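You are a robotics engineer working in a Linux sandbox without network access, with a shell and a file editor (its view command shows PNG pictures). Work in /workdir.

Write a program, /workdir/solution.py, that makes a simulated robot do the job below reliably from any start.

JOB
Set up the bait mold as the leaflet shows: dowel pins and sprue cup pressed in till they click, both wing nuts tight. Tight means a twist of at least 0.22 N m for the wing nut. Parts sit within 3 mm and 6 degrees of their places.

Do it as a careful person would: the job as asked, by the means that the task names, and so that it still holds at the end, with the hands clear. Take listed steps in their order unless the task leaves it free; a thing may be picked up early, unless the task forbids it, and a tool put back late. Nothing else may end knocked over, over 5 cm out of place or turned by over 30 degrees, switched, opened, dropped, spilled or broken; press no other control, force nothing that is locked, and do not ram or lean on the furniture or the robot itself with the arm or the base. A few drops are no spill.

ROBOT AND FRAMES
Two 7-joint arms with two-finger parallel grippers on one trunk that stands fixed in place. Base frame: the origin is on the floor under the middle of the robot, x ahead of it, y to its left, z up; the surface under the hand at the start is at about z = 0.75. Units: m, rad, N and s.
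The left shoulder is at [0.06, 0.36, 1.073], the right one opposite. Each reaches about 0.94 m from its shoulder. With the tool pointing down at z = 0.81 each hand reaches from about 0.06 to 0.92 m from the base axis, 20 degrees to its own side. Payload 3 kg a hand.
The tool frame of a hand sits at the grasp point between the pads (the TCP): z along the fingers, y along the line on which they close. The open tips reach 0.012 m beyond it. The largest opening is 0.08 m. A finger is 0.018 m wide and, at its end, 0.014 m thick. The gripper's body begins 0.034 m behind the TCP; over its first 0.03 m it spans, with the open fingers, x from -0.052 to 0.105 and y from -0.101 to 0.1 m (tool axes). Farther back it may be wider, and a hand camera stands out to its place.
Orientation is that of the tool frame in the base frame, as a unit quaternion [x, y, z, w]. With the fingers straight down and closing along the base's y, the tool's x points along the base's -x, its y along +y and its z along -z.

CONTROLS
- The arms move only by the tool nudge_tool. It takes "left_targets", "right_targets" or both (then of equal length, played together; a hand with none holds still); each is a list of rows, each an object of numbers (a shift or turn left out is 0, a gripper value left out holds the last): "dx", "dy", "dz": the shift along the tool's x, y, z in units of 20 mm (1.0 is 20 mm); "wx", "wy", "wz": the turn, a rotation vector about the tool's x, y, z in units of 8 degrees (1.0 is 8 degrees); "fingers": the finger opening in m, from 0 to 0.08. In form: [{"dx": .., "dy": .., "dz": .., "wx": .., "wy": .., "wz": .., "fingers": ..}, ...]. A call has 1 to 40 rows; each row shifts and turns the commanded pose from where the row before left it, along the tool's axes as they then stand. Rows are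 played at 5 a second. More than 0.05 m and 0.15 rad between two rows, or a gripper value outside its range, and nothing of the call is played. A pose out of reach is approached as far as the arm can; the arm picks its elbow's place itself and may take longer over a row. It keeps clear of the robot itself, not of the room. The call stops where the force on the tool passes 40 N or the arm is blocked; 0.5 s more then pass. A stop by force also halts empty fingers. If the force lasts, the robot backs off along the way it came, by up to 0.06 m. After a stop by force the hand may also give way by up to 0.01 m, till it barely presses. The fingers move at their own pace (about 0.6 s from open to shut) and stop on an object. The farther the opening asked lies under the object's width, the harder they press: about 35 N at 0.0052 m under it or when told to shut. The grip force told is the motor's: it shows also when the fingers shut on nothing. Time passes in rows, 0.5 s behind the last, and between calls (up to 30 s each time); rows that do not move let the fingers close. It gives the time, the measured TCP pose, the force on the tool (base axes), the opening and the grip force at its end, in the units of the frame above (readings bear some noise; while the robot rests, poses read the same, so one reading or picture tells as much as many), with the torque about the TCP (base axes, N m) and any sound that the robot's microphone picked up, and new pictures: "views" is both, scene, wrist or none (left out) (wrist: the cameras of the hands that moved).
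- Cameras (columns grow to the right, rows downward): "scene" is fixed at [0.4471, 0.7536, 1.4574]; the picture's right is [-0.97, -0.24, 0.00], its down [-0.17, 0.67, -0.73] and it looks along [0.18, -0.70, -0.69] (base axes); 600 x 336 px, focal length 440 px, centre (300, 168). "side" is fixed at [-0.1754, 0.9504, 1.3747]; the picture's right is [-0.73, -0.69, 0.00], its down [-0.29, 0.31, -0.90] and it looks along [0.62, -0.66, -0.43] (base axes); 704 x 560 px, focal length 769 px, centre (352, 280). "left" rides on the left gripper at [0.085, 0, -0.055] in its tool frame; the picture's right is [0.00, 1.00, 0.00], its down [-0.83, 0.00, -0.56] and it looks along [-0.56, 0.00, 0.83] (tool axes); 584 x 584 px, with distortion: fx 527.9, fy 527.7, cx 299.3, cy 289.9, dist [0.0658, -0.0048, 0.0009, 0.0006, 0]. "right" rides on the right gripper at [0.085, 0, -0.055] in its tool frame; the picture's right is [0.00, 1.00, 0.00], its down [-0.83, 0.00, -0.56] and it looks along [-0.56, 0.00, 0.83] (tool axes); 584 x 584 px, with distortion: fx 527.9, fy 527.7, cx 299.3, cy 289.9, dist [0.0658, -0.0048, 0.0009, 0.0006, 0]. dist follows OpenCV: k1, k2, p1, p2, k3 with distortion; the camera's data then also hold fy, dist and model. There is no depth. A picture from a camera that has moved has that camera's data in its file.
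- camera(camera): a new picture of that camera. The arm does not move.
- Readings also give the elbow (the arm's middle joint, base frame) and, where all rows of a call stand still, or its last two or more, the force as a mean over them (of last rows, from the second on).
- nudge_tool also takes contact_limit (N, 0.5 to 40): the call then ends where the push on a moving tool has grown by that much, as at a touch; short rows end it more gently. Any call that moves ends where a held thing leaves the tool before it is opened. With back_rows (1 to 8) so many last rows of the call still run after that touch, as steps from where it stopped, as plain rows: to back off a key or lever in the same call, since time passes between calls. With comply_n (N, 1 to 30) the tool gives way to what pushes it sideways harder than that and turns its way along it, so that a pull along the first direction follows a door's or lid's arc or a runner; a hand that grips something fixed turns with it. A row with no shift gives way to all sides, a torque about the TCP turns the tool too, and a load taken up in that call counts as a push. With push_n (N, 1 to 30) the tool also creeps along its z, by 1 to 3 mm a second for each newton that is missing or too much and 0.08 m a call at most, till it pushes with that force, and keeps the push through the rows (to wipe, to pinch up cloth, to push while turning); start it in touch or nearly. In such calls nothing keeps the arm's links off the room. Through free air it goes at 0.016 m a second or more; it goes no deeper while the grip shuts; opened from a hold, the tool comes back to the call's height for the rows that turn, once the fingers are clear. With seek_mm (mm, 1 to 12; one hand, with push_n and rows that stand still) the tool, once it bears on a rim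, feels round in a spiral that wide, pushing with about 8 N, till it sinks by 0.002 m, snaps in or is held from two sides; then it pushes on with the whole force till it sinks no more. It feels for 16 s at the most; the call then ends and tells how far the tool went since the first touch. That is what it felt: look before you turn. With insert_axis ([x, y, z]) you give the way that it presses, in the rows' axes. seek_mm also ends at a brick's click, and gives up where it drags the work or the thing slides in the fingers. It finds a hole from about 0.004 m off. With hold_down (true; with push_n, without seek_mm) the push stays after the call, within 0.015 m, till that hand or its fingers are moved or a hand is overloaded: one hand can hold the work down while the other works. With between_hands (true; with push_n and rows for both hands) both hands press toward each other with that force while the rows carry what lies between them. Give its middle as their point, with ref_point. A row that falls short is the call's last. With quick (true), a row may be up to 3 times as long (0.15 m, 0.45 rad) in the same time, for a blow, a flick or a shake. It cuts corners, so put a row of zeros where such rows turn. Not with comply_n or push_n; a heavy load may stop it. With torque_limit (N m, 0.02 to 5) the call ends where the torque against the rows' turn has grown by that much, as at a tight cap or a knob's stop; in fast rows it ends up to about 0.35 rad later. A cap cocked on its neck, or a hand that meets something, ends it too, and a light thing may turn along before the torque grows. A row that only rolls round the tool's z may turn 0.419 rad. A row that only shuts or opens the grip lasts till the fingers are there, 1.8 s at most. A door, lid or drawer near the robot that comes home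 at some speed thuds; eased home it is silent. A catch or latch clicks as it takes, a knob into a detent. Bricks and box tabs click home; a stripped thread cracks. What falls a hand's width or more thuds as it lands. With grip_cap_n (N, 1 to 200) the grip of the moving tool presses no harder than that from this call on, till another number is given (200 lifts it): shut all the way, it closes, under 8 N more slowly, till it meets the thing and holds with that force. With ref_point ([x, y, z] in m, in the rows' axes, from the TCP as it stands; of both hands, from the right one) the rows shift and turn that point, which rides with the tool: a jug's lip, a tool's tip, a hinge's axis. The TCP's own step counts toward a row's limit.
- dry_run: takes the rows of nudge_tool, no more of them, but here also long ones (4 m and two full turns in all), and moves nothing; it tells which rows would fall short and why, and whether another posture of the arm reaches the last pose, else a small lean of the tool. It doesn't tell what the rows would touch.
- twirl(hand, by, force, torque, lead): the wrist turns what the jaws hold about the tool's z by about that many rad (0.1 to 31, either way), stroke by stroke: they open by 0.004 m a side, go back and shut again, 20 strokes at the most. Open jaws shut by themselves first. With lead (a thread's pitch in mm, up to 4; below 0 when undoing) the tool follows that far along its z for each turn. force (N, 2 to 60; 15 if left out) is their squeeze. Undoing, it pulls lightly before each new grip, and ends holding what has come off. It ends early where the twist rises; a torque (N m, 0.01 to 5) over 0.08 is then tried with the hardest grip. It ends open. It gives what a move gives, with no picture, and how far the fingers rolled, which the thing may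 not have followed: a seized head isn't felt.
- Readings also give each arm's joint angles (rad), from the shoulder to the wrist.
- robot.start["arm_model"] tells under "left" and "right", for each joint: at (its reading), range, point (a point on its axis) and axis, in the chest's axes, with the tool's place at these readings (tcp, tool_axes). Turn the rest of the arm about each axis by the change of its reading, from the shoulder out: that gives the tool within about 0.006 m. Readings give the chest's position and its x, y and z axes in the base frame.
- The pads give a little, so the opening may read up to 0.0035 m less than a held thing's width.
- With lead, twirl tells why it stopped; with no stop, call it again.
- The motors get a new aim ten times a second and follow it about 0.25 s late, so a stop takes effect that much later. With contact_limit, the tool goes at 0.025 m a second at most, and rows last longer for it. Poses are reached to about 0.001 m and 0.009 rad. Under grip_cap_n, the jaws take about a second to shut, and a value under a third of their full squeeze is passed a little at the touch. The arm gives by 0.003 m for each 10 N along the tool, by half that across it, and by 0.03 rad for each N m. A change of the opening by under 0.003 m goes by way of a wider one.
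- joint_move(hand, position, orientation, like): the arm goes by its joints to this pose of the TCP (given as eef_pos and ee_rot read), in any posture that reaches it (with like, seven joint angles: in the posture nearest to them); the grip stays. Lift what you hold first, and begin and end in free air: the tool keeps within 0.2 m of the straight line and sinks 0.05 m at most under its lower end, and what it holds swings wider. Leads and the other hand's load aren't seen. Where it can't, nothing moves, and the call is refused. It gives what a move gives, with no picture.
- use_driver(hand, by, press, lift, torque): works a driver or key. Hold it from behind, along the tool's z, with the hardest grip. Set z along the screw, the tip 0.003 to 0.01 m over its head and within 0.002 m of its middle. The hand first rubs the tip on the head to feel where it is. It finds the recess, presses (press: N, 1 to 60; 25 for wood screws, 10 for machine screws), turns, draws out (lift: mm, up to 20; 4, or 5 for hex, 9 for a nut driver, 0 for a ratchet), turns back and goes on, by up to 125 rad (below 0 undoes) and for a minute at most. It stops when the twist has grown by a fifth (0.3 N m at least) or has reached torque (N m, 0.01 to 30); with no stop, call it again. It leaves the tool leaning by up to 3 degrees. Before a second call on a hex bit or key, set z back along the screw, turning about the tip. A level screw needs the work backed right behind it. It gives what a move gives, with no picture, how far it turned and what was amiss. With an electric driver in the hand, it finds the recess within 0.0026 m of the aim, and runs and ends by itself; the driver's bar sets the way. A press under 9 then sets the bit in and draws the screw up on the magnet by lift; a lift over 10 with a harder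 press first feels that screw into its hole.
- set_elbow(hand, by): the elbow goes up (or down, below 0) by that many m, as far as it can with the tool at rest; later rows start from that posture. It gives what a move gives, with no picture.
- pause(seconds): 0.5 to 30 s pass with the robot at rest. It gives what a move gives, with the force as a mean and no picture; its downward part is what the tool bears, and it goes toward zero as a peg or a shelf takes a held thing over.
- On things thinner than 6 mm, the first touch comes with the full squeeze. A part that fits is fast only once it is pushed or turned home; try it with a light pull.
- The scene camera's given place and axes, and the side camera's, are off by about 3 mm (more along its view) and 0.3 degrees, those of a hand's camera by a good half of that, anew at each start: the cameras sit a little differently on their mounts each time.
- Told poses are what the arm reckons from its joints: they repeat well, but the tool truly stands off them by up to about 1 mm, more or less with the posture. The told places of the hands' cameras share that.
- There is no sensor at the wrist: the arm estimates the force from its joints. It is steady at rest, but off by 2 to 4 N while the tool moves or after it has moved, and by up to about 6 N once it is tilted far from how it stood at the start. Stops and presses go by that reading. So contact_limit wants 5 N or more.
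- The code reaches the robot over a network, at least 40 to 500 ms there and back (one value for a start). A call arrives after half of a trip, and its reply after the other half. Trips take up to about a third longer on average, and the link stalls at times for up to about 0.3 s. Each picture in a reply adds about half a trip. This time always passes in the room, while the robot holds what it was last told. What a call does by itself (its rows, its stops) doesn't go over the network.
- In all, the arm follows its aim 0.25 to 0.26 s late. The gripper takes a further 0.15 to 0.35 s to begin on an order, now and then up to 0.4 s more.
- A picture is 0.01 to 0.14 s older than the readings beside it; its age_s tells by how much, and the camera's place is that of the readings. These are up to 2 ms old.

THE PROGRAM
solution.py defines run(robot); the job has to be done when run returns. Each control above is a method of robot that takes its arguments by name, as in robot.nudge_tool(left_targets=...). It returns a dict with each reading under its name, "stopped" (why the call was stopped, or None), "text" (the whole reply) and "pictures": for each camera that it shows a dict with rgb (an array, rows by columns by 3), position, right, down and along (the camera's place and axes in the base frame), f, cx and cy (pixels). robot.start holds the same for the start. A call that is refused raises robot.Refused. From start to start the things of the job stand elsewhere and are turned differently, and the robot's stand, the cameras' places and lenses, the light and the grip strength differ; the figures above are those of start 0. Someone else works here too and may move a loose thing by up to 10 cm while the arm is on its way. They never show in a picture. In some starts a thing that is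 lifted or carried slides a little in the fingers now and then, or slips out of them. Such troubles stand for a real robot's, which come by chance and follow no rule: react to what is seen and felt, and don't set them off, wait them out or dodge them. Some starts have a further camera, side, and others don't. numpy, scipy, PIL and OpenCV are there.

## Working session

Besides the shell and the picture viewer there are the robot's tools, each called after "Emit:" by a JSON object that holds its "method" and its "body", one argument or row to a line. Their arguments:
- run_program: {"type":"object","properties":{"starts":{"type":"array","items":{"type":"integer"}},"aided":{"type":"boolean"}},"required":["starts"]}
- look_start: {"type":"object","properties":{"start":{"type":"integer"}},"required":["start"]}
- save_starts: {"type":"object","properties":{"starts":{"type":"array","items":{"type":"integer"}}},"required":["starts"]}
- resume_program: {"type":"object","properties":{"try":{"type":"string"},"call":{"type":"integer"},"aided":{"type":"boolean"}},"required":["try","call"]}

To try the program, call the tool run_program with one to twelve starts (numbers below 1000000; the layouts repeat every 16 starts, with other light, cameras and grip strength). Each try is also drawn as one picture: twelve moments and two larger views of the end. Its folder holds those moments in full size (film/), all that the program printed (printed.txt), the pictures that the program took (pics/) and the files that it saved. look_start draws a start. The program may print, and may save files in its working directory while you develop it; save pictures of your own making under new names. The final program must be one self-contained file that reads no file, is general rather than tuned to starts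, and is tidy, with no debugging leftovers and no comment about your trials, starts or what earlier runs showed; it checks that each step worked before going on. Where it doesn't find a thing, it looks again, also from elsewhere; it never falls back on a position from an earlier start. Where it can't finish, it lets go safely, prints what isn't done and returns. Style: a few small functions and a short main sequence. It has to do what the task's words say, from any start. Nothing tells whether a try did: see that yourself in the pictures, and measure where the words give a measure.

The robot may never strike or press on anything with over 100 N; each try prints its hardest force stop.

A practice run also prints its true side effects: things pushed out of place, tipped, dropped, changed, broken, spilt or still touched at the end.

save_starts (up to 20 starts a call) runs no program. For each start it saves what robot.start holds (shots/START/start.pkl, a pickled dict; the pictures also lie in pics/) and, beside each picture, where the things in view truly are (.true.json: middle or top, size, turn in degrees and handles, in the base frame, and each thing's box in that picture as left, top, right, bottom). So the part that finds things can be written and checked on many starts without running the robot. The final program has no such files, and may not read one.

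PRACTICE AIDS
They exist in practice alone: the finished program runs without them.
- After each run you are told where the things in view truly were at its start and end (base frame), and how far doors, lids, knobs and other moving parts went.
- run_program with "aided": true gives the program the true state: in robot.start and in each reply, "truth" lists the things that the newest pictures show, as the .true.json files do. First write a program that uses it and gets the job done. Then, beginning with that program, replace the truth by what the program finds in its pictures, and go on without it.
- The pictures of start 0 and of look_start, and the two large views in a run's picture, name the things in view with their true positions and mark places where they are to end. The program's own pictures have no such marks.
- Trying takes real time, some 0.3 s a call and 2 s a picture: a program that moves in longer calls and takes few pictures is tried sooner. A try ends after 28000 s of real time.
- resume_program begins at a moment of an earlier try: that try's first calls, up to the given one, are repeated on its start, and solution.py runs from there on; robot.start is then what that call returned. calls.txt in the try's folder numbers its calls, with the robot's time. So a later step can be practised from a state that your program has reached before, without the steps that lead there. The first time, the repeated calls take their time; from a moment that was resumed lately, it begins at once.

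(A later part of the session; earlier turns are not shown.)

View /workdir/v/a.png

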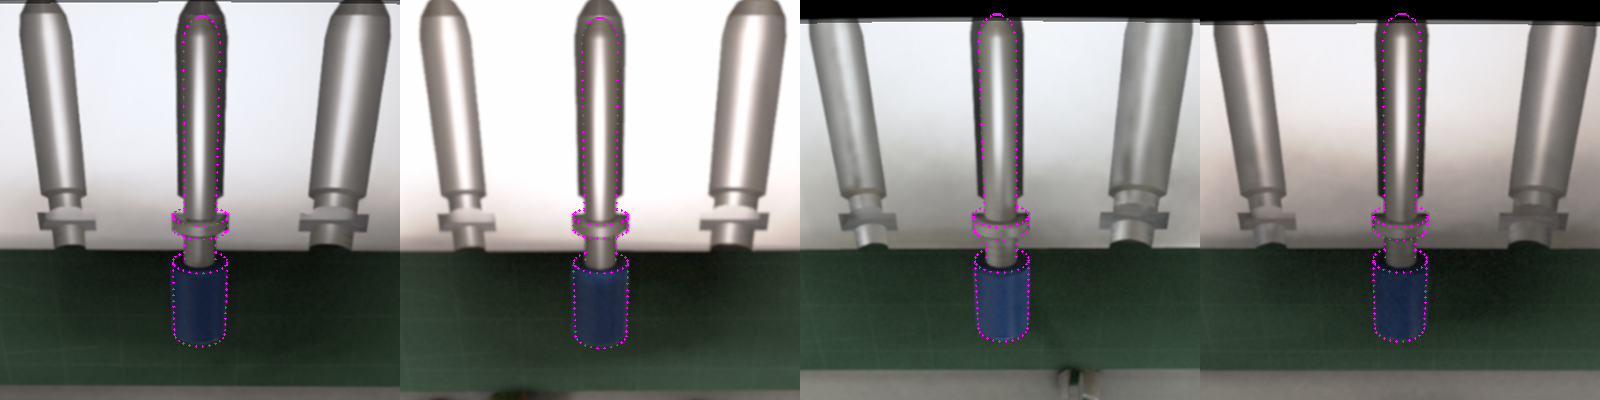

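```bash
cd /workdir; ls; ls dev; wc -l dev/p*.py; cat build.sh; cat dev/p1.py dev/p1b.py
```

```text
build.sh
dev
final.py
last.sh
mont.py
pics
runs
shots
solution.py
start0
tab.py
v
base0.py
base1.py
both.sh
cal.pkl
cal9.npy
cal9.py
dbg.py
e1.py
e2.py
e3.py
e4.py
e5.py
e6.py
e7.py
ev.py
geo.py
m2.py
off.py
p1.py
p1b.py
p2.py
p2b.py
p3.py
p4.py
p5.py
p6.py
sub.py
t1.py
t2.py
t3.py
t4.py
t5.py
t6.py
t7.py
x1.py
  137 dev/p1.py
   68 dev/p1b.py
  238 dev/p2.py
  166 dev/p2b.py
  170 dev/p3.py
  167 dev/p4.py
   82 dev/p5.py
  297 dev/p6.py
 1325 total
cd /workdir; cat dev/p1.py dev/p1b.py dev/p2.py dev/p2b.py dev/p3.py dev/p4.py dev/p5.py dev/p6.py > final.py
if [ "$1" = final ]; then cp final.py solution.py; else cat final.py dev/dbg.py $1 > solution.py; fi
python3 -m pyflakes final.py 2>/dev/null; python3 -c "
import time; t=time.time(); exec(open('final.py').read()); print('loads in %.1fs'%(time.time()-t))"; wc -l final.py
"""Sets up the bait mold: dowel pins, core rods, top, wing nuts, sprue cup.

Things are found by matching the edges of their shapes to the hand cameras' pictures.
Lengths are in mm and angles in degrees; a pose is a 4 x 4 matrix in the base frame.
"""
import collections
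import copy
import functools
import itertools

import cv2
import numpy as np
from numpy.linalg import inv, norm
from scipy.spatial import ConvexHull
from scipy.spatial.transform import Rotation


class Trouble(Exception):
    """A step did not work."""


class Slipped(Trouble):
    """A part has left the fingers."""


# ---------------------------------------------------------------- geometry

def shift(x=0.0, y=0.0, z=0.0):
    pose = np.eye(4)
    pose[:3, 3] = x, y, z
    return pose


def turn(x=0.0, y=0.0, z=0.0):
    """The pose that turns by the rotation vector (x, y, z)."""
    pose = np.eye(4)
    pose[:3, :3] = cv2.Rodrigues(np.radians([x, y, z]))[0]
    return pose


def place(pose):
    return pose[..., :3, 3]


def rotation_vector(pose):
    return Rotation.from_matrix(pose[:3, :3]).as_rotvec(degrees=True)


def moved(pose, points):
    return np.asarray(points, float) @ pose[:3, :3].T + place(pose)


def stepped(pose, step):
    """The pose shifted by step[:3] and turned about its own origin by step[3:], in base axes."""
    return shift(*(place(pose) + step[:3])) @ turn(*step[3:]) @ shift(*-place(pose)) @ pose


def step_between(first, second):
    return np.r_[place(second) - place(first), rotation_vector(second @ inv(first))]


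def tilt(direction):
    """The angle between a unit vector and the vertical."""
    return np.degrees(np.arccos(np.clip(direction[..., 2], -1, 1)))


def box(xs, ys, zs):
    return np.array(list(itertools.product(xs, ys, zs)), float)


def circle(x, y, z, radius, sides=24):
    angles = np.linspace(0, 2 * np.pi, sides + 1)
    return np.c_[x + radius * np.cos(angles), y + radius * np.sin(angles), z + 0 * angles]


def lathe(*profile, x=0, y=0):
    """The corners of a body turned about z from (radius, height) pairs."""
    return np.vstack([circle(x, y, z, radius)[1:] for radius, z in profile])


def crossing(planes, origins, directions):
    """Where rays enter and leave a convex solid, in lengths of their directions."""
    outside = origins @ planes[:, :3].T + planes[:, 3]
    rate = directions @ planes[:, :3].T
    along = -outside / np.where(abs(rate) < 1e-9, 1e-9, rate)
    entering = rate <= -1e-9
    return np.where(entering, along, -np.inf).max(-1), np.where(entering, np.inf, along).min(-1)


class Shape:
    """A body of convex solids. Marks are lines on its faces, as (corners, face normal)."""

    def __init__(self, solids, marks=(), spacing=1.5):
        self.solids = solids
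        self.corners = np.vstack(solids)
        hulls = [ConvexHull(solid) for solid in solids]
        self.planes = [np.unique(hull.equations.round(5), axis=0) for hull in hulls]
        edges = [(a, b, up, up, True) for line, up in marks for a, b in zip(line, line[1:])]
        for hull in hulls:
            normals = hull.equations[:, :3]
            for (face, corner), other in np.ndenumerate(hull.neighbors):
                bend = normals[face] @ normals[other]
                if face < other and bend < 0.9999:
                    ends = hull.points[np.delete(hull.simplices[face], corner)]
                    edges.append((*ends, normals[face], normals[other], bend < 0.8))
        samples = []
        for a, b, first, second, sharp in edges:
            run = np.subtract(b, a)
            count = int(norm(run) / spacing) + 1
            samples += [[*(a + run * (i + 0.5) / count), *run / count, *first, *second, sharp]
                        for i in range(count)]
        self.points, self.runs, self.first, self.second, sharp = np.hsplit(np.array(samples), [3, 6, 9, 12])
        self.sharp = sharp[:, 0] > 0

    def skin(self, spacing):
        """Points all over the surface."""
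        points = []
        for solid in self.solids:
            for corners in solid[ConvexHull(solid).simplices]:
                sides = norm(np.roll(corners, 1, 0) - np.roll(corners, 2, 0), axis=1)
                a, b, c = corners[np.argsort(-sides)]
                for share in np.linspace(0, 1, int(norm(a - c) / spacing) + 2):
                    ends = np.array([a, b]) * (1 - share) + c * share
                    points.append(np.linspace(*ends, int(norm(ends[1] - ends[0]) / spacing) + 2))
        return np.unique(np.vstack(points).round(1), axis=0)

    def outline(self, eye):
        """The pieces of edge that show from a point: their middles and their runs."""
        sight = self.points - eye
        first, second = (sight * self.first).sum(1) < 0, (sight * self.second).sum(1) < 0
        shown = np.flatnonzero((first != second) | (self.sharp & first))
        for planes in self.planes if len(self.planes) > 1 else ():
            enter, leave = crossing(planes + [0, 0, 0, 0.05], eye, sight[shown])
            shown = shown[enter >= np.minimum(leave, 1)]
        return self.points[shown], self.runs[shown]


# ---------------------------------------------------------------- the things

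UP, DOWN = (0, 0, 1), (0, 0, -1)


def hole(x, y, z, radius, facing=UP):
    return circle(x, y, z, radius), facing


def wing(side):
    profile = [(7.7, 3.5), (12.3, 4.6), (18.6, 12), (19.4, 14.5), (18.5, 19), (16.5, 21), (11.5, 20), (6.5, 10.8)]
    return np.array([(side * x, y, z) for x, z in profile for y in (-2, 2)])


def rod(collar, shaft):
    """A core rod along x, with the middle of its handle at the origin."""
    sections = [((7.2, -11), (7.2, 11.3)), ((collar, 20.5), (collar, 24)),
                ((shaft, 11), (shaft, 69 - shaft), (0.7 * shaft, 69 - 0.3 * shaft), (0.2 * shaft, 69))]
    return Shape([moved(turn(y=90), lathe(*section)) for section in sections], spacing=2)


def groove(xs, ys):
    return box(xs, ys, (0,))[[0, 1, 3, 2, 0]], UP


DOWELS, STUDS, SPRUE = ((23, -80), (23, 80)), ((-8, -80), (-8, 80)), (24, 0)
MOLD = Shape([box((-34.8, 34.8), (-94.8, 94.8), (-19, 0))] + [lathe((3.9, 0), (3.9, 26), x=x, y=y) for x, y in STUDS],
             [hole(x, y, 0, 4.9) for x, y in DOWELS] + [groove((26.9, 31.2), (-54, 54))]
             + [(box((-19, 16), (y + side * half,), (0,)), UP)
                for y, half in ((-51, 7.2), (-17, 5.7), (17, 5.7), (51, 7.2)) for side in (-1, 1)], spacing=3)
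TOP = Shape([box((-34.8, 34.8), (-94.8, 94.8), (0, 14)), box((-14.5, -1.8), (-24.8, 24.8), (14, 35.3))],
            [hole(x, y, 14, 4.9) for x, y in DOWELS] + [hole(x, y, 14, 4.4) for x, y in STUDS] + [hole(*SPRUE, 14, 5.9)],
            spacing=3)
PIN = Shape([lathe((3.85, -12.5), (4.85, -11.5), (4.85, 11.5), (3.85, 12.5))])
CUP = Shape([lathe((5.8, 0), (5.8, 10)), lathe((9.8, 10), (11.5, 28))], [hole(0, 0, 28, 3.9)])
NUT = Shape([lathe((8.4, 0), (6.6, 11)), wing(1), wing(-1)], [hole(0, 0, 11, 4), hole(0, 0, 0, 4, DOWN)])
THICK_ROD, THIN_ROD = rod(8.2, 5.3), rod(7, 4)
ROD_HANDLE = Shape(THIN_ROD.solids[:1])
LEAFLET = Shape([np.vstack([box((0, 193), (-210, 210), (0,)), box((193,), (-210, 210), (265,))])], spacing=10)

# What is fixed to the work board, in the mold's frame.
TABLE_LEVEL = -36.3
BOARD = Shape([box((-100, 190), (-310, 310), (TABLE_LEVEL, -26.3))], spacing=10)
PLATE = Shape([box((-40.5, 47.5), (-112, 112), (-26, -18.5))], spacing=10)
HOLDERS = Shape([box((x - long, x + long), (y - wide, y + wide), (-26, top)) for x, y, long, wide, top in
                 [(-50, -235, 10, 10, -18), (-50, -180, 10, 10, -18), (105, -190, 10, 10, -17),
                  (20, -255, 2.5, 2.5, -20.5), (20, -185, 2.5, 2.5, -20.5), (140, -68, 40, 3, -18), (140, 68, 40, 3, -18)]
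                 + [(x, 212, 4, 90, -14.3) for x in (-13, 30)]
                 + [(x, y, 4, 16, -11.3) for x in (-13, 30) for y in (168, 212, 256)]], spacing=10)


def fingers(closed, opened):
    """The room that the fingers take up between two openings, in the tool frame."""
    finger = np.vstack([box((-9, 9), (closed / 2, opened / 2 + 14), (12,)),
                        box((-11, 11), (closed / 2, opened / 2 + 27), (-34,))])
    return Shape([finger, finger * [1, -1, 1]], spacing=50)


# The gripper's body, its camera and the wrist, with some room to spare.
WRIST = Shape([box((-34, 34), (-107, 107), (-110, -30)), box((-56, 0), (-33, 33), (-90, -45)),
               box((0, 117), (-33, 33), (-92, -48)), lathe((62, -96), (62, -290))], spacing=50)


@functools.cache
def hand_points(closed, opened):
    return np.vstack([fingers(closed, opened).skin(3.5), WRIST.skin(13)])
```

```bash
cd /workdir; cat dev/p2.py dev/p2b.py
```

```text
# ---------------------------------------------------------------- seeing

class View:
    """A picture without distortion. An arm's picture follows that arm's calibration."""

    def __init__(self, picture, arm=None):
        self.arm = arm
        self.focal = np.array([picture["f"], picture.get("fy", picture["f"])])
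        self.centre = np.array([picture["cx"], picture["cy"]])
        self.told = shift(*1000 * np.array(picture["position"]))
        axes = np.transpose([picture["right"], picture["down"], picture["along"]])
        self.told[:3, :3] = Rotation.from_matrix(axes).as_matrix()
        matrix = np.vstack([np.c_[np.diag(self.focal), self.centre], [0, 0, 1]])
        dist = np.array(picture.get("dist", np.zeros(5)), float)
        rgb = picture["rgb"].astype(np.float32)
        self.rgb = cv2.GaussianBlur(cv2.undistort(rgb, matrix, dist), (0, 0), 0.7)
        whole = (cv2.undistort(np.ones(rgb.shape[:2], np.float32), matrix, dist) > 0.99).astype(np.uint8)
        self.clear = cv2.erode(whole, np.ones((7, 7)), borderValue=0)
        self.edges = self.edge_field()
        self.blurs = {}

    def edge_field(self):
        """Per pixel, how surely an edge runs there (0 to 1), as a vector at twice its normal's angle."""
        fine, coarse = (cv2.GaussianBlur(self.rgb, (0, 0), width) for width in (0.8, 3))
        gx, gy, cx, cy = (cv2.Sobel(image, -1, i, 1 - i) / 8 for image in (fine, coarse) for i in (1, 0))
        xx, yy, xy = (gx * gx).sum(2), (gy * gy).sum(2), (gx * gy).sum(2)
        grain = GRAIN * np.percentile(xx + yy, 25) + (TEXTURE * (fine.sum(2) + 30)) ** 2
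        crisp = np.clip(3 - 3.2 * (gx * cx + gy * cy).sum(2) / (xx + yy + 1e-6), 0, 1)  # shadows are soft
        return np.dstack([xx - yy, 2 * xy]) * (crisp / (xx + yy + grain))[..., None]

    @property
    def pose(self):
        return shift(z=self.arm.sag) @ self.told @ self.arm.mount if self.arm else self.told

    def project(self, points, shifts=None):
        """The points' pixels; with shifts, one set of them for each."""
        pose = self.pose
        seen = (points - place(pose)) @ pose[:3, :3]
        if shifts is not None:
            seen = seen + (shifts @ pose[:3, :3])[:, None]
        return seen[..., :2] / np.maximum(seen[..., 2:], 5) * self.focal + self.centre

    def zoom(self, point):
        """Pixels for each mm at a point."""
        return self.focal[0] / norm(point - place(self.pose))

    def sample(self, image, pixels):
        flat = pixels.reshape(len(pixels), -1, 2).astype(np.float32)
        return cv2.remap(image, flat, None, cv2.INTER_LINEAR).reshape(pixels.shape[:-1] + image.shape[2:])

    def shows(self, points):
        return self.sample(self.clear, self.project(points)) > 0

    def cover(self, shape, pose, margin=3):
        """A picture that is 1 where the shape shows, or within the margin of it."""
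        covered = np.zeros_like(self.clear)
        for solid in shape.solids:
            cv2.fillConvexPoly(covered, cv2.convexHull(self.project(moved(pose, solid)).astype(np.int32)), 1)
        return cv2.dilate(covered, np.ones((2 * margin + 1,) * 2))

    def trace(self, shape, pose, margin=4):
        """A picture that is 1 along the shape's edges."""
        traced = np.zeros_like(self.clear)
        points, runs = shape.outline(moved(inv(pose), place(self.pose)))
        ends = self.project(moved(pose, np.stack([points - runs / 2, points + runs / 2], 1)))
        return cv2.polylines(traced, list(ends.astype(np.int32)), False, 1, 2 * margin + 1)

    def outline(self, shape, pose, most=400):
        """The shape's edge in this picture: its points, their pixels, normals and lengths in pixels."""
        points, runs = shape.outline(moved(inv(pose), place(self.pose)))
        every = len(points) // most + 1
        points, runs = moved(pose, points[::every]), runs[::every] @ pose[:3, :3].T
        pixels = self.project(points)
        runs = self.project(points + runs / 2) - self.project(points - runs / 2)
        lengths = norm(runs, axis=1) + 1e-9
        return points, pixels, runs[:, ::-1] * [1, -1] / lengths[:, None], lengths * every

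    def without(self, covered):
        """This view with the covered pixels left out."""
        view = copy.copy(self)
        view.clear, view.blurs = self.clear * (covered == 0), {}
        return view

    def blurred(self, width):
        if width not in self.blurs:
            field = cv2.GaussianBlur(self.edges * self.clear[..., None], (0, 0), width) * max(1, width / 2)
            self.blurs[width] = np.dstack([field, self.clear])
        return self.blurs[width]

    def agreement(self, pixels, normals, lengths, width=1.5):
        """For each set of pixels, how much edge with these normals lies at or near them."""
        weights = np.c_[doubled(normals), np.full(len(normals), -0.15)] * lengths[:, None]
        return self.sample(self.blurred(width), pixels).reshape(len(pixels), -1) @ weights.ravel().astype(np.float32)

    def nearest_edges(self, pixels, normals, reach):
        """How far along each normal the picture has an edge, and how surely."""
        steps = np.arange(-reach - 1, reach + 1.1, 0.5)
        line = pixels[:, None] + steps[:, None] * normals[:, None]
        sideways = normals[:, None, ::-1] * [1, -1]
        colours = sum(self.sample(self.rgb, line + side * sideways) for side in (-1.5, 0, 1.5)) / 3
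        slopes = norm(colours[:, 2:] - colours[:, :-2], axis=2)
        peaks = (slopes[:, 1:-1] > slopes[:, :-2]) & (slopes[:, 1:-1] >= slopes[:, 2:])
        sure = np.maximum((self.sample(self.edges, line[:, 2:-2]) * doubled(normals)[:, None]).sum(2), 0)
        merit = peaks * sure * slopes[:, 1:-1] ** 0.3 * np.exp(-(steps[2:-2] / reach) ** 2)
        rows, best = np.arange(len(pixels)), merit.argmax(1)
        before, peak, after = (slopes[rows, best + i] for i in range(3))
        between = 0.25 * (after - before) / np.maximum(2 * peak - before - after, 1e-6)
        return steps[best + 2] + np.clip(between, -0.25, 0.25), (peaks * sure)[rows, best]

    def misfit(self, shape, pose, reach):
        """For each piece of the shape's edge: how far it lies off the picture's, how surely, its length,
        its normal, whether it is in sight, and how a step of the pose would move it."""
        points, pixels, normals, lengths = self.outline(shape, pose)
        slide = np.zeros(2)
        if reach > 5:
            slides = square_grid(reach, 2)
            slide = slides[self.agreement(pixels + slides[:, None], normals, lengths).argmax()]
        off, sure = self.nearest_edges(pixels + slide, normals, min(reach, 5))
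        clear = self.sample(self.clear, pixels + slide)
        camera = self.pose
        depth = (points - place(camera)) @ camera[:3, 2]
        push = np.c_[normals * self.focal, -((pixels - self.centre) * normals).sum(1)] @ camera[:3, :3].T
        push /= np.maximum(depth, 5)[:, None]
        rate = np.c_[push, np.radians(np.cross(points - place(pose), push))]
        return off + normals @ slide, sure * clear, lengths, normals, clear, rate


GRAIN, TEXTURE = 10, 0.008


def square_grid(reach, step):
    steps = step * np.arange(-(reach // step), reach // step + 1)
    return np.stack(np.meshgrid(steps, steps), -1).reshape(-1, 2)


def doubled(normals):
    return np.c_[normals[:, 0] ** 2 - normals[:, 1] ** 2, 2 * normals[:, 0] * normals[:, 1]]


def step_map(pose, origin):
    """The matrix that turns a step in a pose's own axes into one about an origin, in base axes."""
    axes = pose[:3, :3]
    lever = np.radians(np.cross(axes.T, origin - place(pose)).T)
    return np.block([[axes, lever], [np.zeros((3, 3)), axes]])


# merit: the length of edge, in pixels, that the pictures bear out beyond chance and in all directions
# share: the part of the edge in sight that they bear out
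Match = collections.namedtuple("Match", "pose merit share")


def fit(shape, start, views, slack, reaches=(6, 4, 2.5, 2), axes=np.eye(4), sway=0.4, calibrate=None):
    """The pose at which the shape's edges best lie on the pictures' edges.

    slack tells how far the start may be off along and about the given axes, and sway how far each
    camera may be off its told place. With calibrate (an arm), that arm's camera mount is fitted too.
    """
    count = len(views)
    sways = np.outer(np.broadcast_to(sway, count), [1, 1, 1, 0.2, 0.2, 0.2])
    stiffness = np.r_[slack, 1.7, 1.7, 1.7, 0.2, 0.2, 0.2, sways.ravel()] ** -2.0
    frame, state = np.kron(np.eye(2), axes[:3, :3]), np.zeros(12 + 6 * count)
    pose = start
    for reach in reaches:
        found = [view.misfit(shape, stepped(pose, own), reach) for view, own in zip(views, state[12:].reshape(-1, 6))]
        off, sure, lengths, normals, clear, rate = (np.concatenate(column) for column in zip(*found))
        owner = np.repeat(np.arange(count), [len(each[0]) for each in found])
        rates = np.zeros((len(off), len(state)))
        for i, view in enumerate(views):
            mount = -step_map(view.pose, place(pose)) * bool(calibrate)
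            rates[owner == i] = rate[owner == i] @ np.c_[frame, mount, np.kron(np.eye(count)[i], np.eye(6))]
        step, spread = np.zeros(len(state)), 0.25 * min(reach, 5)
        for width in np.geomspace(reach, spread, 5):
            weights = sure * np.minimum(lengths, 12) / 8 / (1 + ((off - rates @ step) / width) ** 2)
            pull = rates.T * weights / spread ** 2
            step = np.linalg.solve(pull @ rates + np.diag(stiffness), pull @ off - stiffness * state)
        state += step
        pose = stepped(start, frame @ state[:6])
        if calibrate:
            calibrate.mount = stepped(np.eye(4), state[6:12])
    borne = sure * np.exp(-((off - rates @ step) / 1.2) ** 2)
    evidence = np.where(clear, lengths * (borne - 0.2), -0.07 * np.minimum(lengths, 3))
    weak, strong = np.transpose([np.linalg.eigvalsh((normals.T * evidence * (owner == i)) @ normals) for i in range(count)])
    merit = 2 * np.where(weak > 0, np.sqrt(abs(weak * strong)), weak).sum()
    return Match(pose, merit, borne @ lengths / max(clear @ lengths, 1))


class Relief:
    """The height of whatever stands at each spot around the mold."""
    CELL, CELLS = 2, (480, 620)

    def __init__(self, mold, level=TABLE_LEVEL):
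        self.origin = place(mold)[:2] - [380, 620]
        self.heights = np.full(self.CELLS, place(mold)[2] + level, np.float32)

    def cells(self, points):
        return np.clip(np.rint((points[..., :2] - self.origin) / self.CELL).astype(int), 0, np.subtract(self.CELLS, 1))

    def at(self, points):
        cells = self.cells(points)
        return self.heights[cells[..., 0], cells[..., 1]]

    def plus(self, things):
        relief = copy.copy(self)
        relief.heights = self.heights.copy()
        for shape, pose in things:
            back = inv(pose)
            for solid, planes in zip(shape.solids, shape.planes):
                cells = self.cells(moved(pose, solid))
                window = tuple(slice(low, high + 1) for low, high in zip(cells.min(0), cells.max(0)))
                spots = np.moveaxis(np.mgrid[window], 0, -1) * self.CELL + self.origin
                enter, leave = crossing(planes, moved(back, np.insert(spots, 2, 2000, -1)), -back[:3, 2])
                relief.heights[window] = np.maximum(relief.heights[window], np.where(enter < leave, 2000 - enter, 0))
        return relief

    def widened(self, margin):
        relief = copy.copy(self)
        disc = cv2.getStructuringElement(cv2.MORPH_ELLIPSE, (2 * round(margin / self.CELL) + 1,) * 2)
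        relief.heights = cv2.dilate(self.heights, disc)
        return relief


def scan(shape, turns, spots, views, ground, blur):
    """For each turn of the shape, where among the spots (x, y) it best rests on the ground; best first."""
    found = []
    for turned in turns:
        low = moved(turned, shape.points[::len(shape.points) // 150 + 1])
        low = low[low[:, 2] < low[:, 2].min() + 11]
        places = np.c_[spots, (ground.at(spots[:, None] + low[:, :2]) - low[:, 2]).max(1)]
        middle = places.mean(0)
        scores = np.zeros(len(spots))
        for view in views:
            points, _, normals, lengths = view.outline(shape, shift(*middle) @ turned, most=60)
            width = 1.25 ** round(np.log(np.clip(blur * view.zoom(middle), 1.2, 12)) / np.log(1.25))
            scores += view.agreement(view.project(points, places - middle), normals, lengths, width)
        found.append((scores.max(), shift(*places[scores.argmax()]) @ turned))
    return sorted(found, key=lambda each: -each[0])


# ---------------------------------------------------------------- the parts and their seats

def headings(step, span, *rests):
    return [turn(z=heading) @ rest for rest in rests or [np.eye(4)] for heading in range(0, span, step)]


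# pose: the tool's, in the part's frame; gap: between the fingers; cost: how much less it is liked
Grip = collections.namedtuple("Grip", "pose gap cost")


def grips(point, spins, gap, depth, cost=0, corners=False):
    """Ways to pinch a part at a point: with the pads' middle, that far beyond the TCP, or with their corners."""
    pads = [(0, depth, 0)] + [(x, 8.8, 6) for x in (-5.8, 5.8) if corners]
    return [Grip(shift(*point) @ turn(z=spin) @ turn(y=pitch) @ shift(-x, 0, -z), gap, cost + extra)
            for spin in spins for pitch in range(0, 360, 5) for x, z, extra in pads]


class Kind:
    """A sort of part: how it can lie, be searched for, be held, and be turned in its seat."""

    def __init__(self, name, shape, rests, holds, spins, step=2.5, slack=(4, 4, 0.3, 0.7, 0.7, 10), colour=None):
        self.name, self.shape, self.rests, self.holds, self.spins = name, shape, rests, holds, spins
        self.step, self.slack, self.colour = step, slack, colour
        self.skin = shape.skin(2 * step)


ALL_ROUND = range(0, 360, 15)
END_OVER_END = [np.eye(4), turn(x=180)]
LYING_NUT = [turn(x=98) @ turn(z=11), turn(x=98) @ turn(z=-11), turn(x=116)]
DOWEL_PIN = Kind("dowel pin", PIN, [np.eye(4)] + headings(15, 180, turn(x=90)),
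                 [grip for z in (8, -8) for grip in grips((0, 0, z), ALL_ROUND, 8.5, 7.5, corners=True)],
                 headings(15, 360, *END_OVER_END))
WING_NUT = Kind("wing nut", NUT, headings(15, 180) + headings(20, 360, *LYING_NUT),
                grips((0, 0, 7), (0, 180), 14.3, 8) + grips((0, 0, 14.5), (90, 270), 38, 2.5, 2, corners=True),
                headings(15, 360))
SPRUE_CUP = Kind("sprue cup", CUP, END_OVER_END + headings(20, 360, turn(x=85)),
                 grips((0, 0, 22), ALL_ROUND, 21.7, 5, corners=True), headings(15, 360))
ROD_GRIPS = grips((-2.5, 0, 0), (180,), 13.6, 6.5) + grips((-2.5, 0, 0), (0,), 13.6, 6.5, 15)
RED_ROD = Kind("thick core rod", THICK_ROD, headings(5, 360), ROD_GRIPS, [np.eye(4)], colour=0)
BLUE_ROD = Kind("thin core rod", THIN_ROD, headings(5, 360), ROD_GRIPS, [np.eye(4)], colour=2)
MOLD_TOP = Kind("mold top", TOP, headings(6, 360),
                grips((-8, 0, 26), (90, 270), 13.9, 3) + grips((-8, 0, 26), (0, 180), 49.5, 3, 6), [np.eye(4)],
                step=6, slack=(6, 6, 3, 4, 4, 5))

Part = collections.namedtuple("Part", "kind pose")

# spot: of the part's origin in the mold's frame, once it is home
# loose: how much higher it is let go; entry: how much higher than that it begins to go in
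Seat = collections.namedtuple("Seat", "name kind spot loose entry")
SEATS = [Seat("right dowel pin", DOWEL_PIN, (*DOWELS[0], -0.5), 5, 8),
         Seat("left dowel pin", DOWEL_PIN, (*DOWELS[1], -0.5), 5, 8),
         Seat("right thin core rod", BLUE_ROD, (-49.3, -17, 0), 0, 7),
         Seat("left thin core rod", BLUE_ROD, (-49.3, 17, 0), 0, 7),
         Seat("right thick core rod", RED_ROD, (-49.3, -51, 0), 0, 8),
         Seat("left thick core rod", RED_ROD, (-49.3, 51, 0), 0, 8),
         Seat("mold top", MOLD_TOP, (0, 0, 0), 0, 26),
         Seat("right wing nut", WING_NUT, (*STUDS[0], 14), 7.5, 4.5),
         Seat("left wing nut", WING_NUT, (*STUDS[1], 14), 7.5, 4.5),
         Seat("sprue cup", SPRUE_CUP, (*SPRUE, 4), 3, 7)]


# ---------------------------------------------------------------- finding things

def tint(rgb, channel):
    """How much one colour channel stands out from the other two."""
    rest = np.delete(rgb, channel, -1).max(-1)
    return (rgb[..., channel] - rest) / (rgb[..., channel] + rest + 30)


def best(matches):
    return max(matches, key=lambda match: match.merit)


def board_in(views):
    """Roughly where the green work board lies, as the pose of the mold on it."""
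    spots = np.moveaxis(np.mgrid[250:1150:5, -750:750:5, 760:761], 0, -1)[:, :, 0]
    green = sum(tint(view.sample(view.rgb, view.project(spots)), 1) > 0.06 for view in views) > 0
    crowd = cv2.GaussianBlur(cv2.blur(green * 1.0, (124, 58), borderType=cv2.BORDER_CONSTANT), (0, 0), 4)
    return shift(*spots[np.unravel_index(crowd.argmax(), crowd.shape)] + [-45, 0, 26.3])


def mold_in(views, near, shape=MOLD):
    """The best match of the mold, or of its top on it, within a hand's length of a pose."""
    ground = Relief(near, shape.corners[:, 2].min())
    found = [scan(shape, headings(4, 180), place(near)[:2] + tile + square_grid(40, 5), views, ground, 3.5)[0]
             for tile in square_grid(80, 80)]
    return best(fit(shape, pose @ flip, views, (10, 10, 3, 0.5, 0.5, 4), (12, 6, 4, 2.5))
                for _, pose in sorted(found, key=lambda each: -each[0])[:4] for flip in headings(180, 360))


def leaflet_in(views, board):
    """The best match of the leaflet that stands behind the work board."""
    turns = [turn(z=heading) for heading in range(-30, 31, 3)]
    found = [scan(LEAFLET, turns, moved(board, (x, y, 0))[:2] + square_grid(40, 8), views, Relief(board), 5)[0]
             for x in (240, 320) for y in range(-240, 241, 80)]
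    return fit(LEAFLET, max(found, key=lambda each: each[0])[1], views, (20, 20, 1, 0.2, 0.2, 5), (12, 8, 5, 3), sway=1)


def clues(colour, views, ground):
    """The spots where the pictures show a colour, or edges that run in several directions."""
    spots = np.moveaxis(np.indices(ground.CELLS), 0, -1) * ground.CELL + ground.origin
    points = np.dstack([spots, ground.heights + (13 if colour is None else 7)])
    total, seen = np.zeros((2, *ground.CELLS))
    for view in views:
        if colour is None:
            strength = norm(view.edges, axis=2, keepdims=True)
            signs = np.dstack([strength, view.edges]) * strength ** 2
        else:
            signs = np.dstack([tint(view.rgb, colour) > 0.28, 0 * view.edges]).astype(np.float32)
        signs = view.sample(cv2.GaussianBlur(signs * view.clear[..., None], (0, 0), 1.5), view.project(points))
        signs = cv2.GaussianBlur(signs, (0, 0), 3)
        total += signs[..., 0] - norm(signs[..., 1:], axis=2)
        seen += cv2.GaussianBlur(view.shows(points) * 1.0, (0, 0), 3)
    mean = total / (seen + 0.5)
    peaks = (mean == cv2.dilate(mean, np.ones((9, 9)))) & (mean > 0.012)
    return spots[peaks][np.argsort(-mean[peaks])[:36]]


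def views_of(spot, views, ground):
    around = np.insert(spot + square_grid(15, 5), 2, ground.at(spot) + 9, 1)
    return [view for view in views if view.shows(around).mean() > 0.2]


def refine(kind, pose, views, slack=None):
    reach = 1.6 * kind.step * max(view.zoom(place(pose)) for view in views)
    return fit(kind.shape, pose, views, slack or kind.slack, (reach, 5, 4, 3, 2, 2), sway=0.5)


def examine(kind, spot, views, ground):
    """The best match of a kind of part that rests near a spot."""
    found = scan(kind.shape, kind.rests, spot + square_grid(7 * kind.step, kind.step), views, ground, 0.4 * kind.step)
    return best(refine(kind, pose, views) for _, pose in found[:3])


def second_thoughts(kind, match, views, ground):
    """The match, or a better one in which the part points the other way or leans on something."""
    if kind is MOLD_TOP:
        return best([match, refine(kind, match.pose @ turn(z=180), views)])
    spot = place(match.pose)
    if np.ptp(ground.at(moved(match.pose, kind.skin)[:, None, :2] + square_grid(4, 4))) < 2:
        return match
    turned = shift(*-spot) @ match.pose
    leans = [turn(*lean) @ turn(z=heading) @ turned for lean in square_grid(24, 12) for heading in (-12, 0, 12)]
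    found = scan(kind.shape, leans, spot[:2] + square_grid(7.5, 1.5), views, ground, 1)
    leaning = best(refine(kind, pose, views, (4, 4, 1, 3, 3, 10)) for _, pose in found[:5])
    return leaning if leaning.merit > 1.15 * match.merit + 15 else match


def search(wanted, views, ground):
    """Finds as many as it can of the wanted kinds of part (a Counter); gives (kind, match) pairs."""
    found = []
    for kinds in ((RED_ROD,), (BLUE_ROD,), (MOLD_TOP,), (WING_NUT, SPRUE_CUP, DOWEL_PIN)):
        if not any(wanted[kind] for kind in kinds):
            continue
        spots = [(spot, views_of(spot, views, ground)) for spot in clues(kinds[0].colour, views, ground)]
        guesses = [(kind, examine(kind, spot, near, ground)) for spot, near in spots if near for kind in kinds]
        for kind, guess in sorted(guesses, key=lambda each: -each[1].merit):
            near = views_of(place(guess.pose)[:2], views, ground)
            if guess.merit < 10 or not near or sum(kind is other for other, _ in found) >= wanted[kind]:
                continue
            if refine(kind, guess.pose, near).merit > 0.5 * guess.merit:
                found.append((kind, guess))
                views = [view.without(view.cover(kind.shape, guess.pose, int(kind.step) + 2)) for view in views]
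    return found
```

```bash
cd /workdir; cat dev/p3.py dev/p4.py
```

```text
# ---------------------------------------------------------------- arms

FINGERS_DOWN = turn(y=180)
LENS = shift(85, 0, -55) @ turn(y=-34.2) @ turn(z=90)  # a hand's camera in its tool frame
ROW_UNITS = dict(dx=20, dy=20, dz=20, wx=8, wy=8, wz=8)


def raised(pose, height):
    return shift(z=height) @ pose


def heading_of(pose):
    """How far a tool is turned about the vertical from FINGERS_DOWN."""
    return np.degrees(np.arctan2(-pose[..., 1, 0] - pose[..., 0, 1], pose[..., 1, 1] - pose[..., 0, 0]))


def lean_of(pose):
    return tilt(-pose[..., :3, 2])


def rows_along(poses):
    """The rows of nudge_tool that lead from each pose to the next."""
    rows = []
    for first, second in zip(poses, poses[1:]):
        change = inv(first) @ second
        values = [*place(change), *rotation_vector(change)]
        rows.append({key: float(value / unit) for (key, unit), value in zip(ROW_UNITS.items(), values)})
    return rows


class Arm:
    """One arm: its readings, its reach and its moves."""

    def __init__(self, robot, name):
        self.robot, self.name, self.reply = robot, name, robot.start
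        self.side = 1 if name == "left" else -1
        chest_axes = np.transpose(robot.start["chest axes"])
        self.shoulder = 1000 * (robot.start["chest position"] + chest_axes @ robot.start["arm_model"][name]["point"][1])
        self.home = shift(300, 500 * self.side, 1100) @ FINGERS_DOWN
        self.mount = np.eye(4)  # how the camera truly sits, against its told place
        self.sag = 0  # how much higher this arm is than it reckons, taking the first arm as true
        self.biases = []  # of the pose readings, against the camera's told places
        self.load = None  # the held part, with its pose in the tool frame
        self.clicks = 0
        self.view()
        self.aim = self.pose

    def reading(self, key):
        return np.array(self.reply[f"{self.name}_{key}"])

    def read_pose(self):
        pose = shift(*1000 * self.reading("eef_pos"))
        pose[:3, :3] = Rotation.from_quat(self.reading("ee_rot")).as_matrix()
        return pose

    @property
    def pose(self):
        return raised(stepped(self.read_pose(), np.mean(self.biases, 0)), self.sag)

    @property
    def gap(self):
        return 1000 * float(self.reading("finger_gap"))

    def view(self):
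        """What the camera showed at the end of the last move, apart from the fingers."""
        view = View(self.reply["pictures"][self.name], self)
        self.biases.append(step_between(self.read_pose(), view.told @ inv(LENS)))
        return view.without(view.cover(fingers(self.gap, self.gap), self.pose, 6))

    def bearing(self, point):
        return np.degrees(np.arctan2(point[..., 1] - self.shoulder[1], point[..., 0] - self.shoulder[0]))

    def easy_heading(self, point):
        """The heading at which the last joint stands in the middle of its range."""
        return self.bearing(point) - 45 * self.side

    def roll(self, pose):
        return (heading_of(pose) - self.easy_heading(place(pose)) + 180) % 360 - 180

    def stretch(self, pose):
        """The distance from the shoulder to the wrist."""
        along = pose[..., :3, 2]
        flange = place(pose) - 207 * along - self.shoulder
        across = flange - (flange * along).sum(-1, keepdims=True) * along
        return norm(flange - 88 * across / norm(across, axis=-1, keepdims=True), axis=-1)

    def strain(self, pose):
        """How awkward a pose is; infinite where it is out of reach."""
        stretch, roll = self.stretch(pose), abs(self.roll(pose))
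        strain = lean_of(pose) / 5 + (roll / 110) ** 4 + np.maximum(stretch - 620, 0) / 25
        return np.where((stretch < 695) & (roll < 150), strain, np.inf)

    def viewpoint(self, target, distance, heading=0, pitch=0):
        """A pose from which the camera faces the target, leaning outward as far as the reach asks."""
        for lean in range(0, 45, 5):
            bearing = self.bearing(target)
            lens = turn(z=bearing) @ turn(y=-lean) @ turn(z=heading - bearing) @ turn(y=180 - pitch) @ LENS
            pose = shift(*(target - place(lens))) @ lens @ shift(z=-distance) @ inv(LENS)
            if self.strain(pose) < np.inf:
                return pose
        return None

    def coordinates(self, pose):
        """A pose's place, its lean as a rotation vector (x, y) and its heading within the last joint's range."""
        axis = np.array([pose[1, 2], -pose[0, 2]])
        lean = axis / max(norm(axis), 1e-9) * lean_of(pose)
        return np.r_[place(pose), lean, self.easy_heading(place(pose)) + self.roll(pose)]

    def path(self, stops, step=40, swing=8):
        """Poses a row apart through the given ones."""
        poses = [stops[0]]
        for first, second in zip(stops, stops[1:]):
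            a, b = self.coordinates(first), self.coordinates(second)
            distance, lean, roll = (norm(each) for each in np.split(b - a, [3, 5]))
            count = int(max(distance / step, np.hypot(lean, roll + 0.3 * lean) / swing)) + 1
            poses += [shift(*at[:3]) @ turn(*at[3:5]) @ turn(z=at[5]) @ FINGERS_DOWN
                      for at in np.linspace(a, b, count + 1)[1:]]
        return poses

    def could_go(self, *stops):
        rows = rows_along(self.path([self.aim, *stops], 200, 50))
        try:
            return "fall short" not in self.robot.dry_run(**{f"{self.name}_targets": rows})["text"]
        except self.robot.Refused:
            return False

    def play(self, rows, **options):
        """Plays rows; tells whether they ran to their end."""
        for begin in range(0, len(rows), 40):
            given = {key: value for key, value in options.items() if key != "views" or begin + 40 >= len(rows)}
            self.reply = self.robot.nudge_tool(**{f"{self.name}_targets": rows[begin:begin + 40]}, **given)
            self.clicks += any(sound in self.reply.get("heard", "") for sound in ("snap", "click"))
            if self.reply["stopped"]:
                self.aim = self.pose
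                break
        if self.load and self.gap < 3:
            raise Slipped(f"the {self.load.kind.name} slipped out of the fingers")
        return not self.reply["stopped"]

    def go(self, *stops, opening=None, step=40, swing=8, rest=0, **options):
        rows = rows_along(self.path([self.aim, *stops], step, swing)) + [{}] * rest
        if opening is not None:
            rows[0]["fingers"] = opening / 1000
        self.aim = stops[-1]
        return self.play(rows, **options)

    def grip(self, opening):
        self.play([{"fingers": opening / 1000}])

    def settle(self, pose):
        """Goes to a pose close by and takes out what the arm falls short of it."""
        self.go(stepped(self.aim, step_between(self.pose, pose)), step=15)
        for _ in range(6):
            error = step_between(self.pose, pose)
            if norm(error[:2]) < 0.35 and abs(error[2]) < 0.8 and norm(error[3:]) < 0.3:
                break
            self.go(stepped(self.aim, 0.6 * error))

    def sink(self, level, force=6, step=1.5):
        """Goes straight down to a level, unless it meets something; tells how far above it that was."""
        self.go(raised(self.aim, level - self.pose[2, 3]), step=step, contact_limit=force)
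        return self.pose[2, 3] - level

    def feel_way_in(self, force=9):
        """Slides the held part round on a hole's rim till it sinks in."""
        down = -self.pose[2, :3]
        self.play([{}] * 10, push_n=force, seek_mm=3, insert_axis=down.round(3).tolist())
        self.aim = raised(self.pose, -0.4 * force)


# ---------------------------------------------------------------- the bench

def depth_in(ground, points, pose):
    """How deep the points of a body at a pose reach into the ground."""
    points = moved(pose, points)
    return (ground.at(points) - points[:, 2]).max()


def levelled(pose):
    return shift(*place(pose)) @ turn(z=np.degrees(np.arctan2(pose[1, 0], pose[0, 0])))


class Bench:
    """What is known of the things on the table, and the arms' ways among them."""

    def __init__(self, robot):
        self.arms = [Arm(robot, "right"), Arm(robot, "left")]
        self.working = None  # the arm that is over the table
        pictures = robot.start["pictures"]
        self.board = board_in([View(pictures[name]) for name in ("scene", "side") if name in pictures])
        self.mold = self.board.copy()
        self.leaflet = []
        self.loose = []  # the parts that lie about
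        self.decoys = []  # what looked like a part and was none
        self.seated = {}  # for each filled seat, its part's pose in the mold's frame
        self.last_seen = place(self.mold)  # where a missing part is first looked for

    def fixtures(self):
        return [(MOLD, self.mold), (PLATE, self.mold), (HOLDERS, self.board)] + self.leaflet

    def parts(self, but=None):
        return ([(seat.kind.shape, self.mold @ pose) for seat, pose in self.seated.items() if seat is not but]
                + [(part.kind.shape, part.pose) for part in self.loose if part is not but])

    def ground(self, but=None):
        return Relief(self.board).plus([(BOARD, self.board)] + self.fixtures() + self.parts(but))

    def forget(self, part):
        self.loose = [other for other in self.loose if other is not part]
        self.last_seen = place(part.pose)

    def unexplained(self, view, but=None, bare_mold=True):
        """The view without the known things; with bare_mold, only the outlines of the fixtures go."""
        blot = view.trace if bare_mold else view.cover
        return view.without(sum(blot(*thing, 2) for thing in self.fixtures()) + view.trace(BOARD, self.board, 3)
                            + sum(view.cover(*thing, 2) for thing in self.parts(but)))

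    # ------------------------------------------------ moving

    def use(self, arm):
        """Takes the other arm out of the way; with None, both."""
        for other in self.arms:
            if other is not arm and norm(place(other.aim) - place(other.home)) > 20:
                self.follow(other, self.route(other, other.home))
        self.working = arm

    def route(self, arm, goal, opening=0):
        """The stops of a way that passes over all that is known, drawing back from the leaflet if need be."""
        ground = self.ground().widened(10)
        ground.heights = np.maximum(ground.heights, self.board[2, 3] + 2)
        points = hand_points(0, 10 * np.ceil(max(arm.gap, opening) / 10))
        if arm.load:
            points = np.vstack([points, moved(arm.load.pose, arm.load.kind.skin)])
        routes = []
        for edge in self.board[0, 3] + np.array([1000, 70, 0, -80]):
            stops = [arm.aim, *(shift(x=min(0, edge - pose[0, 3])) @ pose for pose in (arm.aim, goal)), goal]
            level = max(pose[2, 3] + depth_in(ground, points, pose) for pose in arm.path(stops, 15)) + 10
            stops = [raised(pose, max(0, level - pose[2, 3])) for pose in stops] + [goal]
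            poses = np.array(arm.path([arm.aim, *stops]))
            beyond = max(arm.stretch(poses).max() - 700, abs(arm.roll(poses)).max() - 158, 0)
            routes.append((len(poses) + level / 20 + 5 * beyond, stops))
        return min(routes, key=lambda each: each[0])[1]

    def follow(self, arm, stops, **options):
        if not arm.go(*stops, step=30 if arm.load else 40, **options):
            raise Trouble(f"the {arm.name} arm was stopped on its way")
        if norm(place(arm.pose) - place(arm.aim)) > 1.5:
            arm.aim = shift(*(place(arm.pose) - place(arm.aim))) @ arm.aim

    def travel(self, arm, goal, **options):
        self.use(arm)
        self.follow(arm, self.route(arm, goal, options.get("opening", 0)), **options)

    def look(self, arm, pose, **options):
        self.travel(arm, pose, rest=2, views="wrist", **options)
        return arm.view()

    def tour(self, arm, poses):
        """Views from those of the poses that can be reached and are free."""
        ground = self.ground().widened(10)
        return [self.look(arm, pose) for pose in poses
                if pose is not None and depth_in(ground, hand_points(0, 80), pose) < -10]

    def nearest_arm(self, point):
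        return min(self.arms, key=lambda arm: norm((point - arm.shoulder)[:2]) - 60 * (arm is self.working))

    # ------------------------------------------------ looking

    def find_mold(self, arm):
        """Looks for the mold from above, where it was and then around; gives the view that showed it."""
        for offset in sorted(square_grid(200, 200), key=norm):
            near = shift(*offset) @ self.mold
            for view in self.tour(arm, [arm.viewpoint(place(near), 330, 0, -10)]):
                match = mold_in([self.mold_view(arm, view)], near, self.mold_shape())
                if match.share > 0.5 and match.merit > 300:
                    self.mold = levelled(match.pose)
                    return view
        raise Trouble("the mold is not to be found")

    def mold_shape(self):
        return TOP if any(seat.kind is MOLD_TOP for seat in self.seated) else MOLD

    def mold_view(self, arm, view):
        """The view without what hides the mold."""
        things = [thing for thing in self.parts() if thing[0] is not self.mold_shape()]
        if arm.load:
            things.append((arm.load.kind.shape, arm.pose @ arm.load.pose))
        return view.without(sum(view.cover(*thing, 4) for thing in things))

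    def measure_mold(self, arm, view):
        """Takes the mold's pose from a close view; tells whether it was still near its place."""
        match = fit(self.mold_shape(), self.mold, [self.mold_view(arm, view)], (3, 3, 2, 0.15, 0.15, 1.5),
                    (20, 8, 5, 4, 3, 2.5), sway=0.02)
        if match.share > 0.35:
            self.mold = levelled(match.pose)
        return match.share > 0.35

    def survey(self, arm, sweep=0):
        """Views of an arm's side of the table; each further sweep reaches farther and looks from elsewhere."""
        stations = [(60 * (-1) ** (i + sweep), y * (1 + sweep / 4), TABLE_LEVEL)
                    for i, y in enumerate(range(-340, 300, 105), 1) if (y > 0) == (arm.side > 0)]
        return self.tour(arm, [arm.viewpoint(moved(self.board, station), 400, -35 * arm.side * sweep, -15)
                               for station in sorted(stations, key=lambda station: -abs(station[1]))])

    def calibrate(self, arm):
        """Learns how an arm's camera sits by looking at the mold from all round; gives the wide views."""
        for _ in range(3):
            wide = [self.find_mold(arm)] + self.survey(arm)
            target = moved(self.mold, (0, 35 * arm.side, 0))
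            close = self.tour(arm, [arm.viewpoint(target, distance, -arm.side * heading, pitch) for distance, heading, pitch
                                    in ((210, 0, 0), (170, 90, 0), (210, 180, 0), (190, 120, -25))])
            match = fit(MOLD, self.mold, wide + close, (10, 10, 5, 0.3, 0.3, 3), (24, 12, 6, 4, 2.5, 2, 2),
                        sway=0.25, calibrate=arm)
            if match.share > 0.5:
                arm.sag = 0 if arm is self.arms[0] else self.board[2, 3] - match.pose[2, 3]
                self.mold = raised(levelled(match.pose), arm.sag)
                self.board[2, 3] = self.mold[2, 3]
                return wide
            arm.mount = np.eye(4)
        raise Trouble("the pictures of the mold do not agree")

    def explore(self):
        views = [view for arm in self.arms for view in self.calibrate(arm)]
        self.board = levelled(best(fit(BOARD, start, views, (10, 10, 0.02, 0.02, 0.02, 2), (24, 12, 6, 4), sway=0.7)
                                   for start in (self.mold, self.board)).pose)
        self.leaflet = [(LEAFLET, leaflet_in(views, self.board).pose)]
        self.take_stock(views, bare_mold=False)

    def take_stock(self, views, bare_mold):
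        """Searches views for the parts that are neither seated nor known."""
        wanted = collections.Counter(seat.kind for seat in SEATS if seat not in self.seated)
        wanted.subtract(part.kind for part in self.loose)
        views = [self.unexplained(view, bare_mold=bare_mold) for view in views]
        views = [view.without(sum(view.cover(part.kind.shape, part.pose) for part in self.decoys)) for view in views]
        self.loose += [Part(kind, match.pose) for kind, match in search(wanted, views, self.ground())]
```

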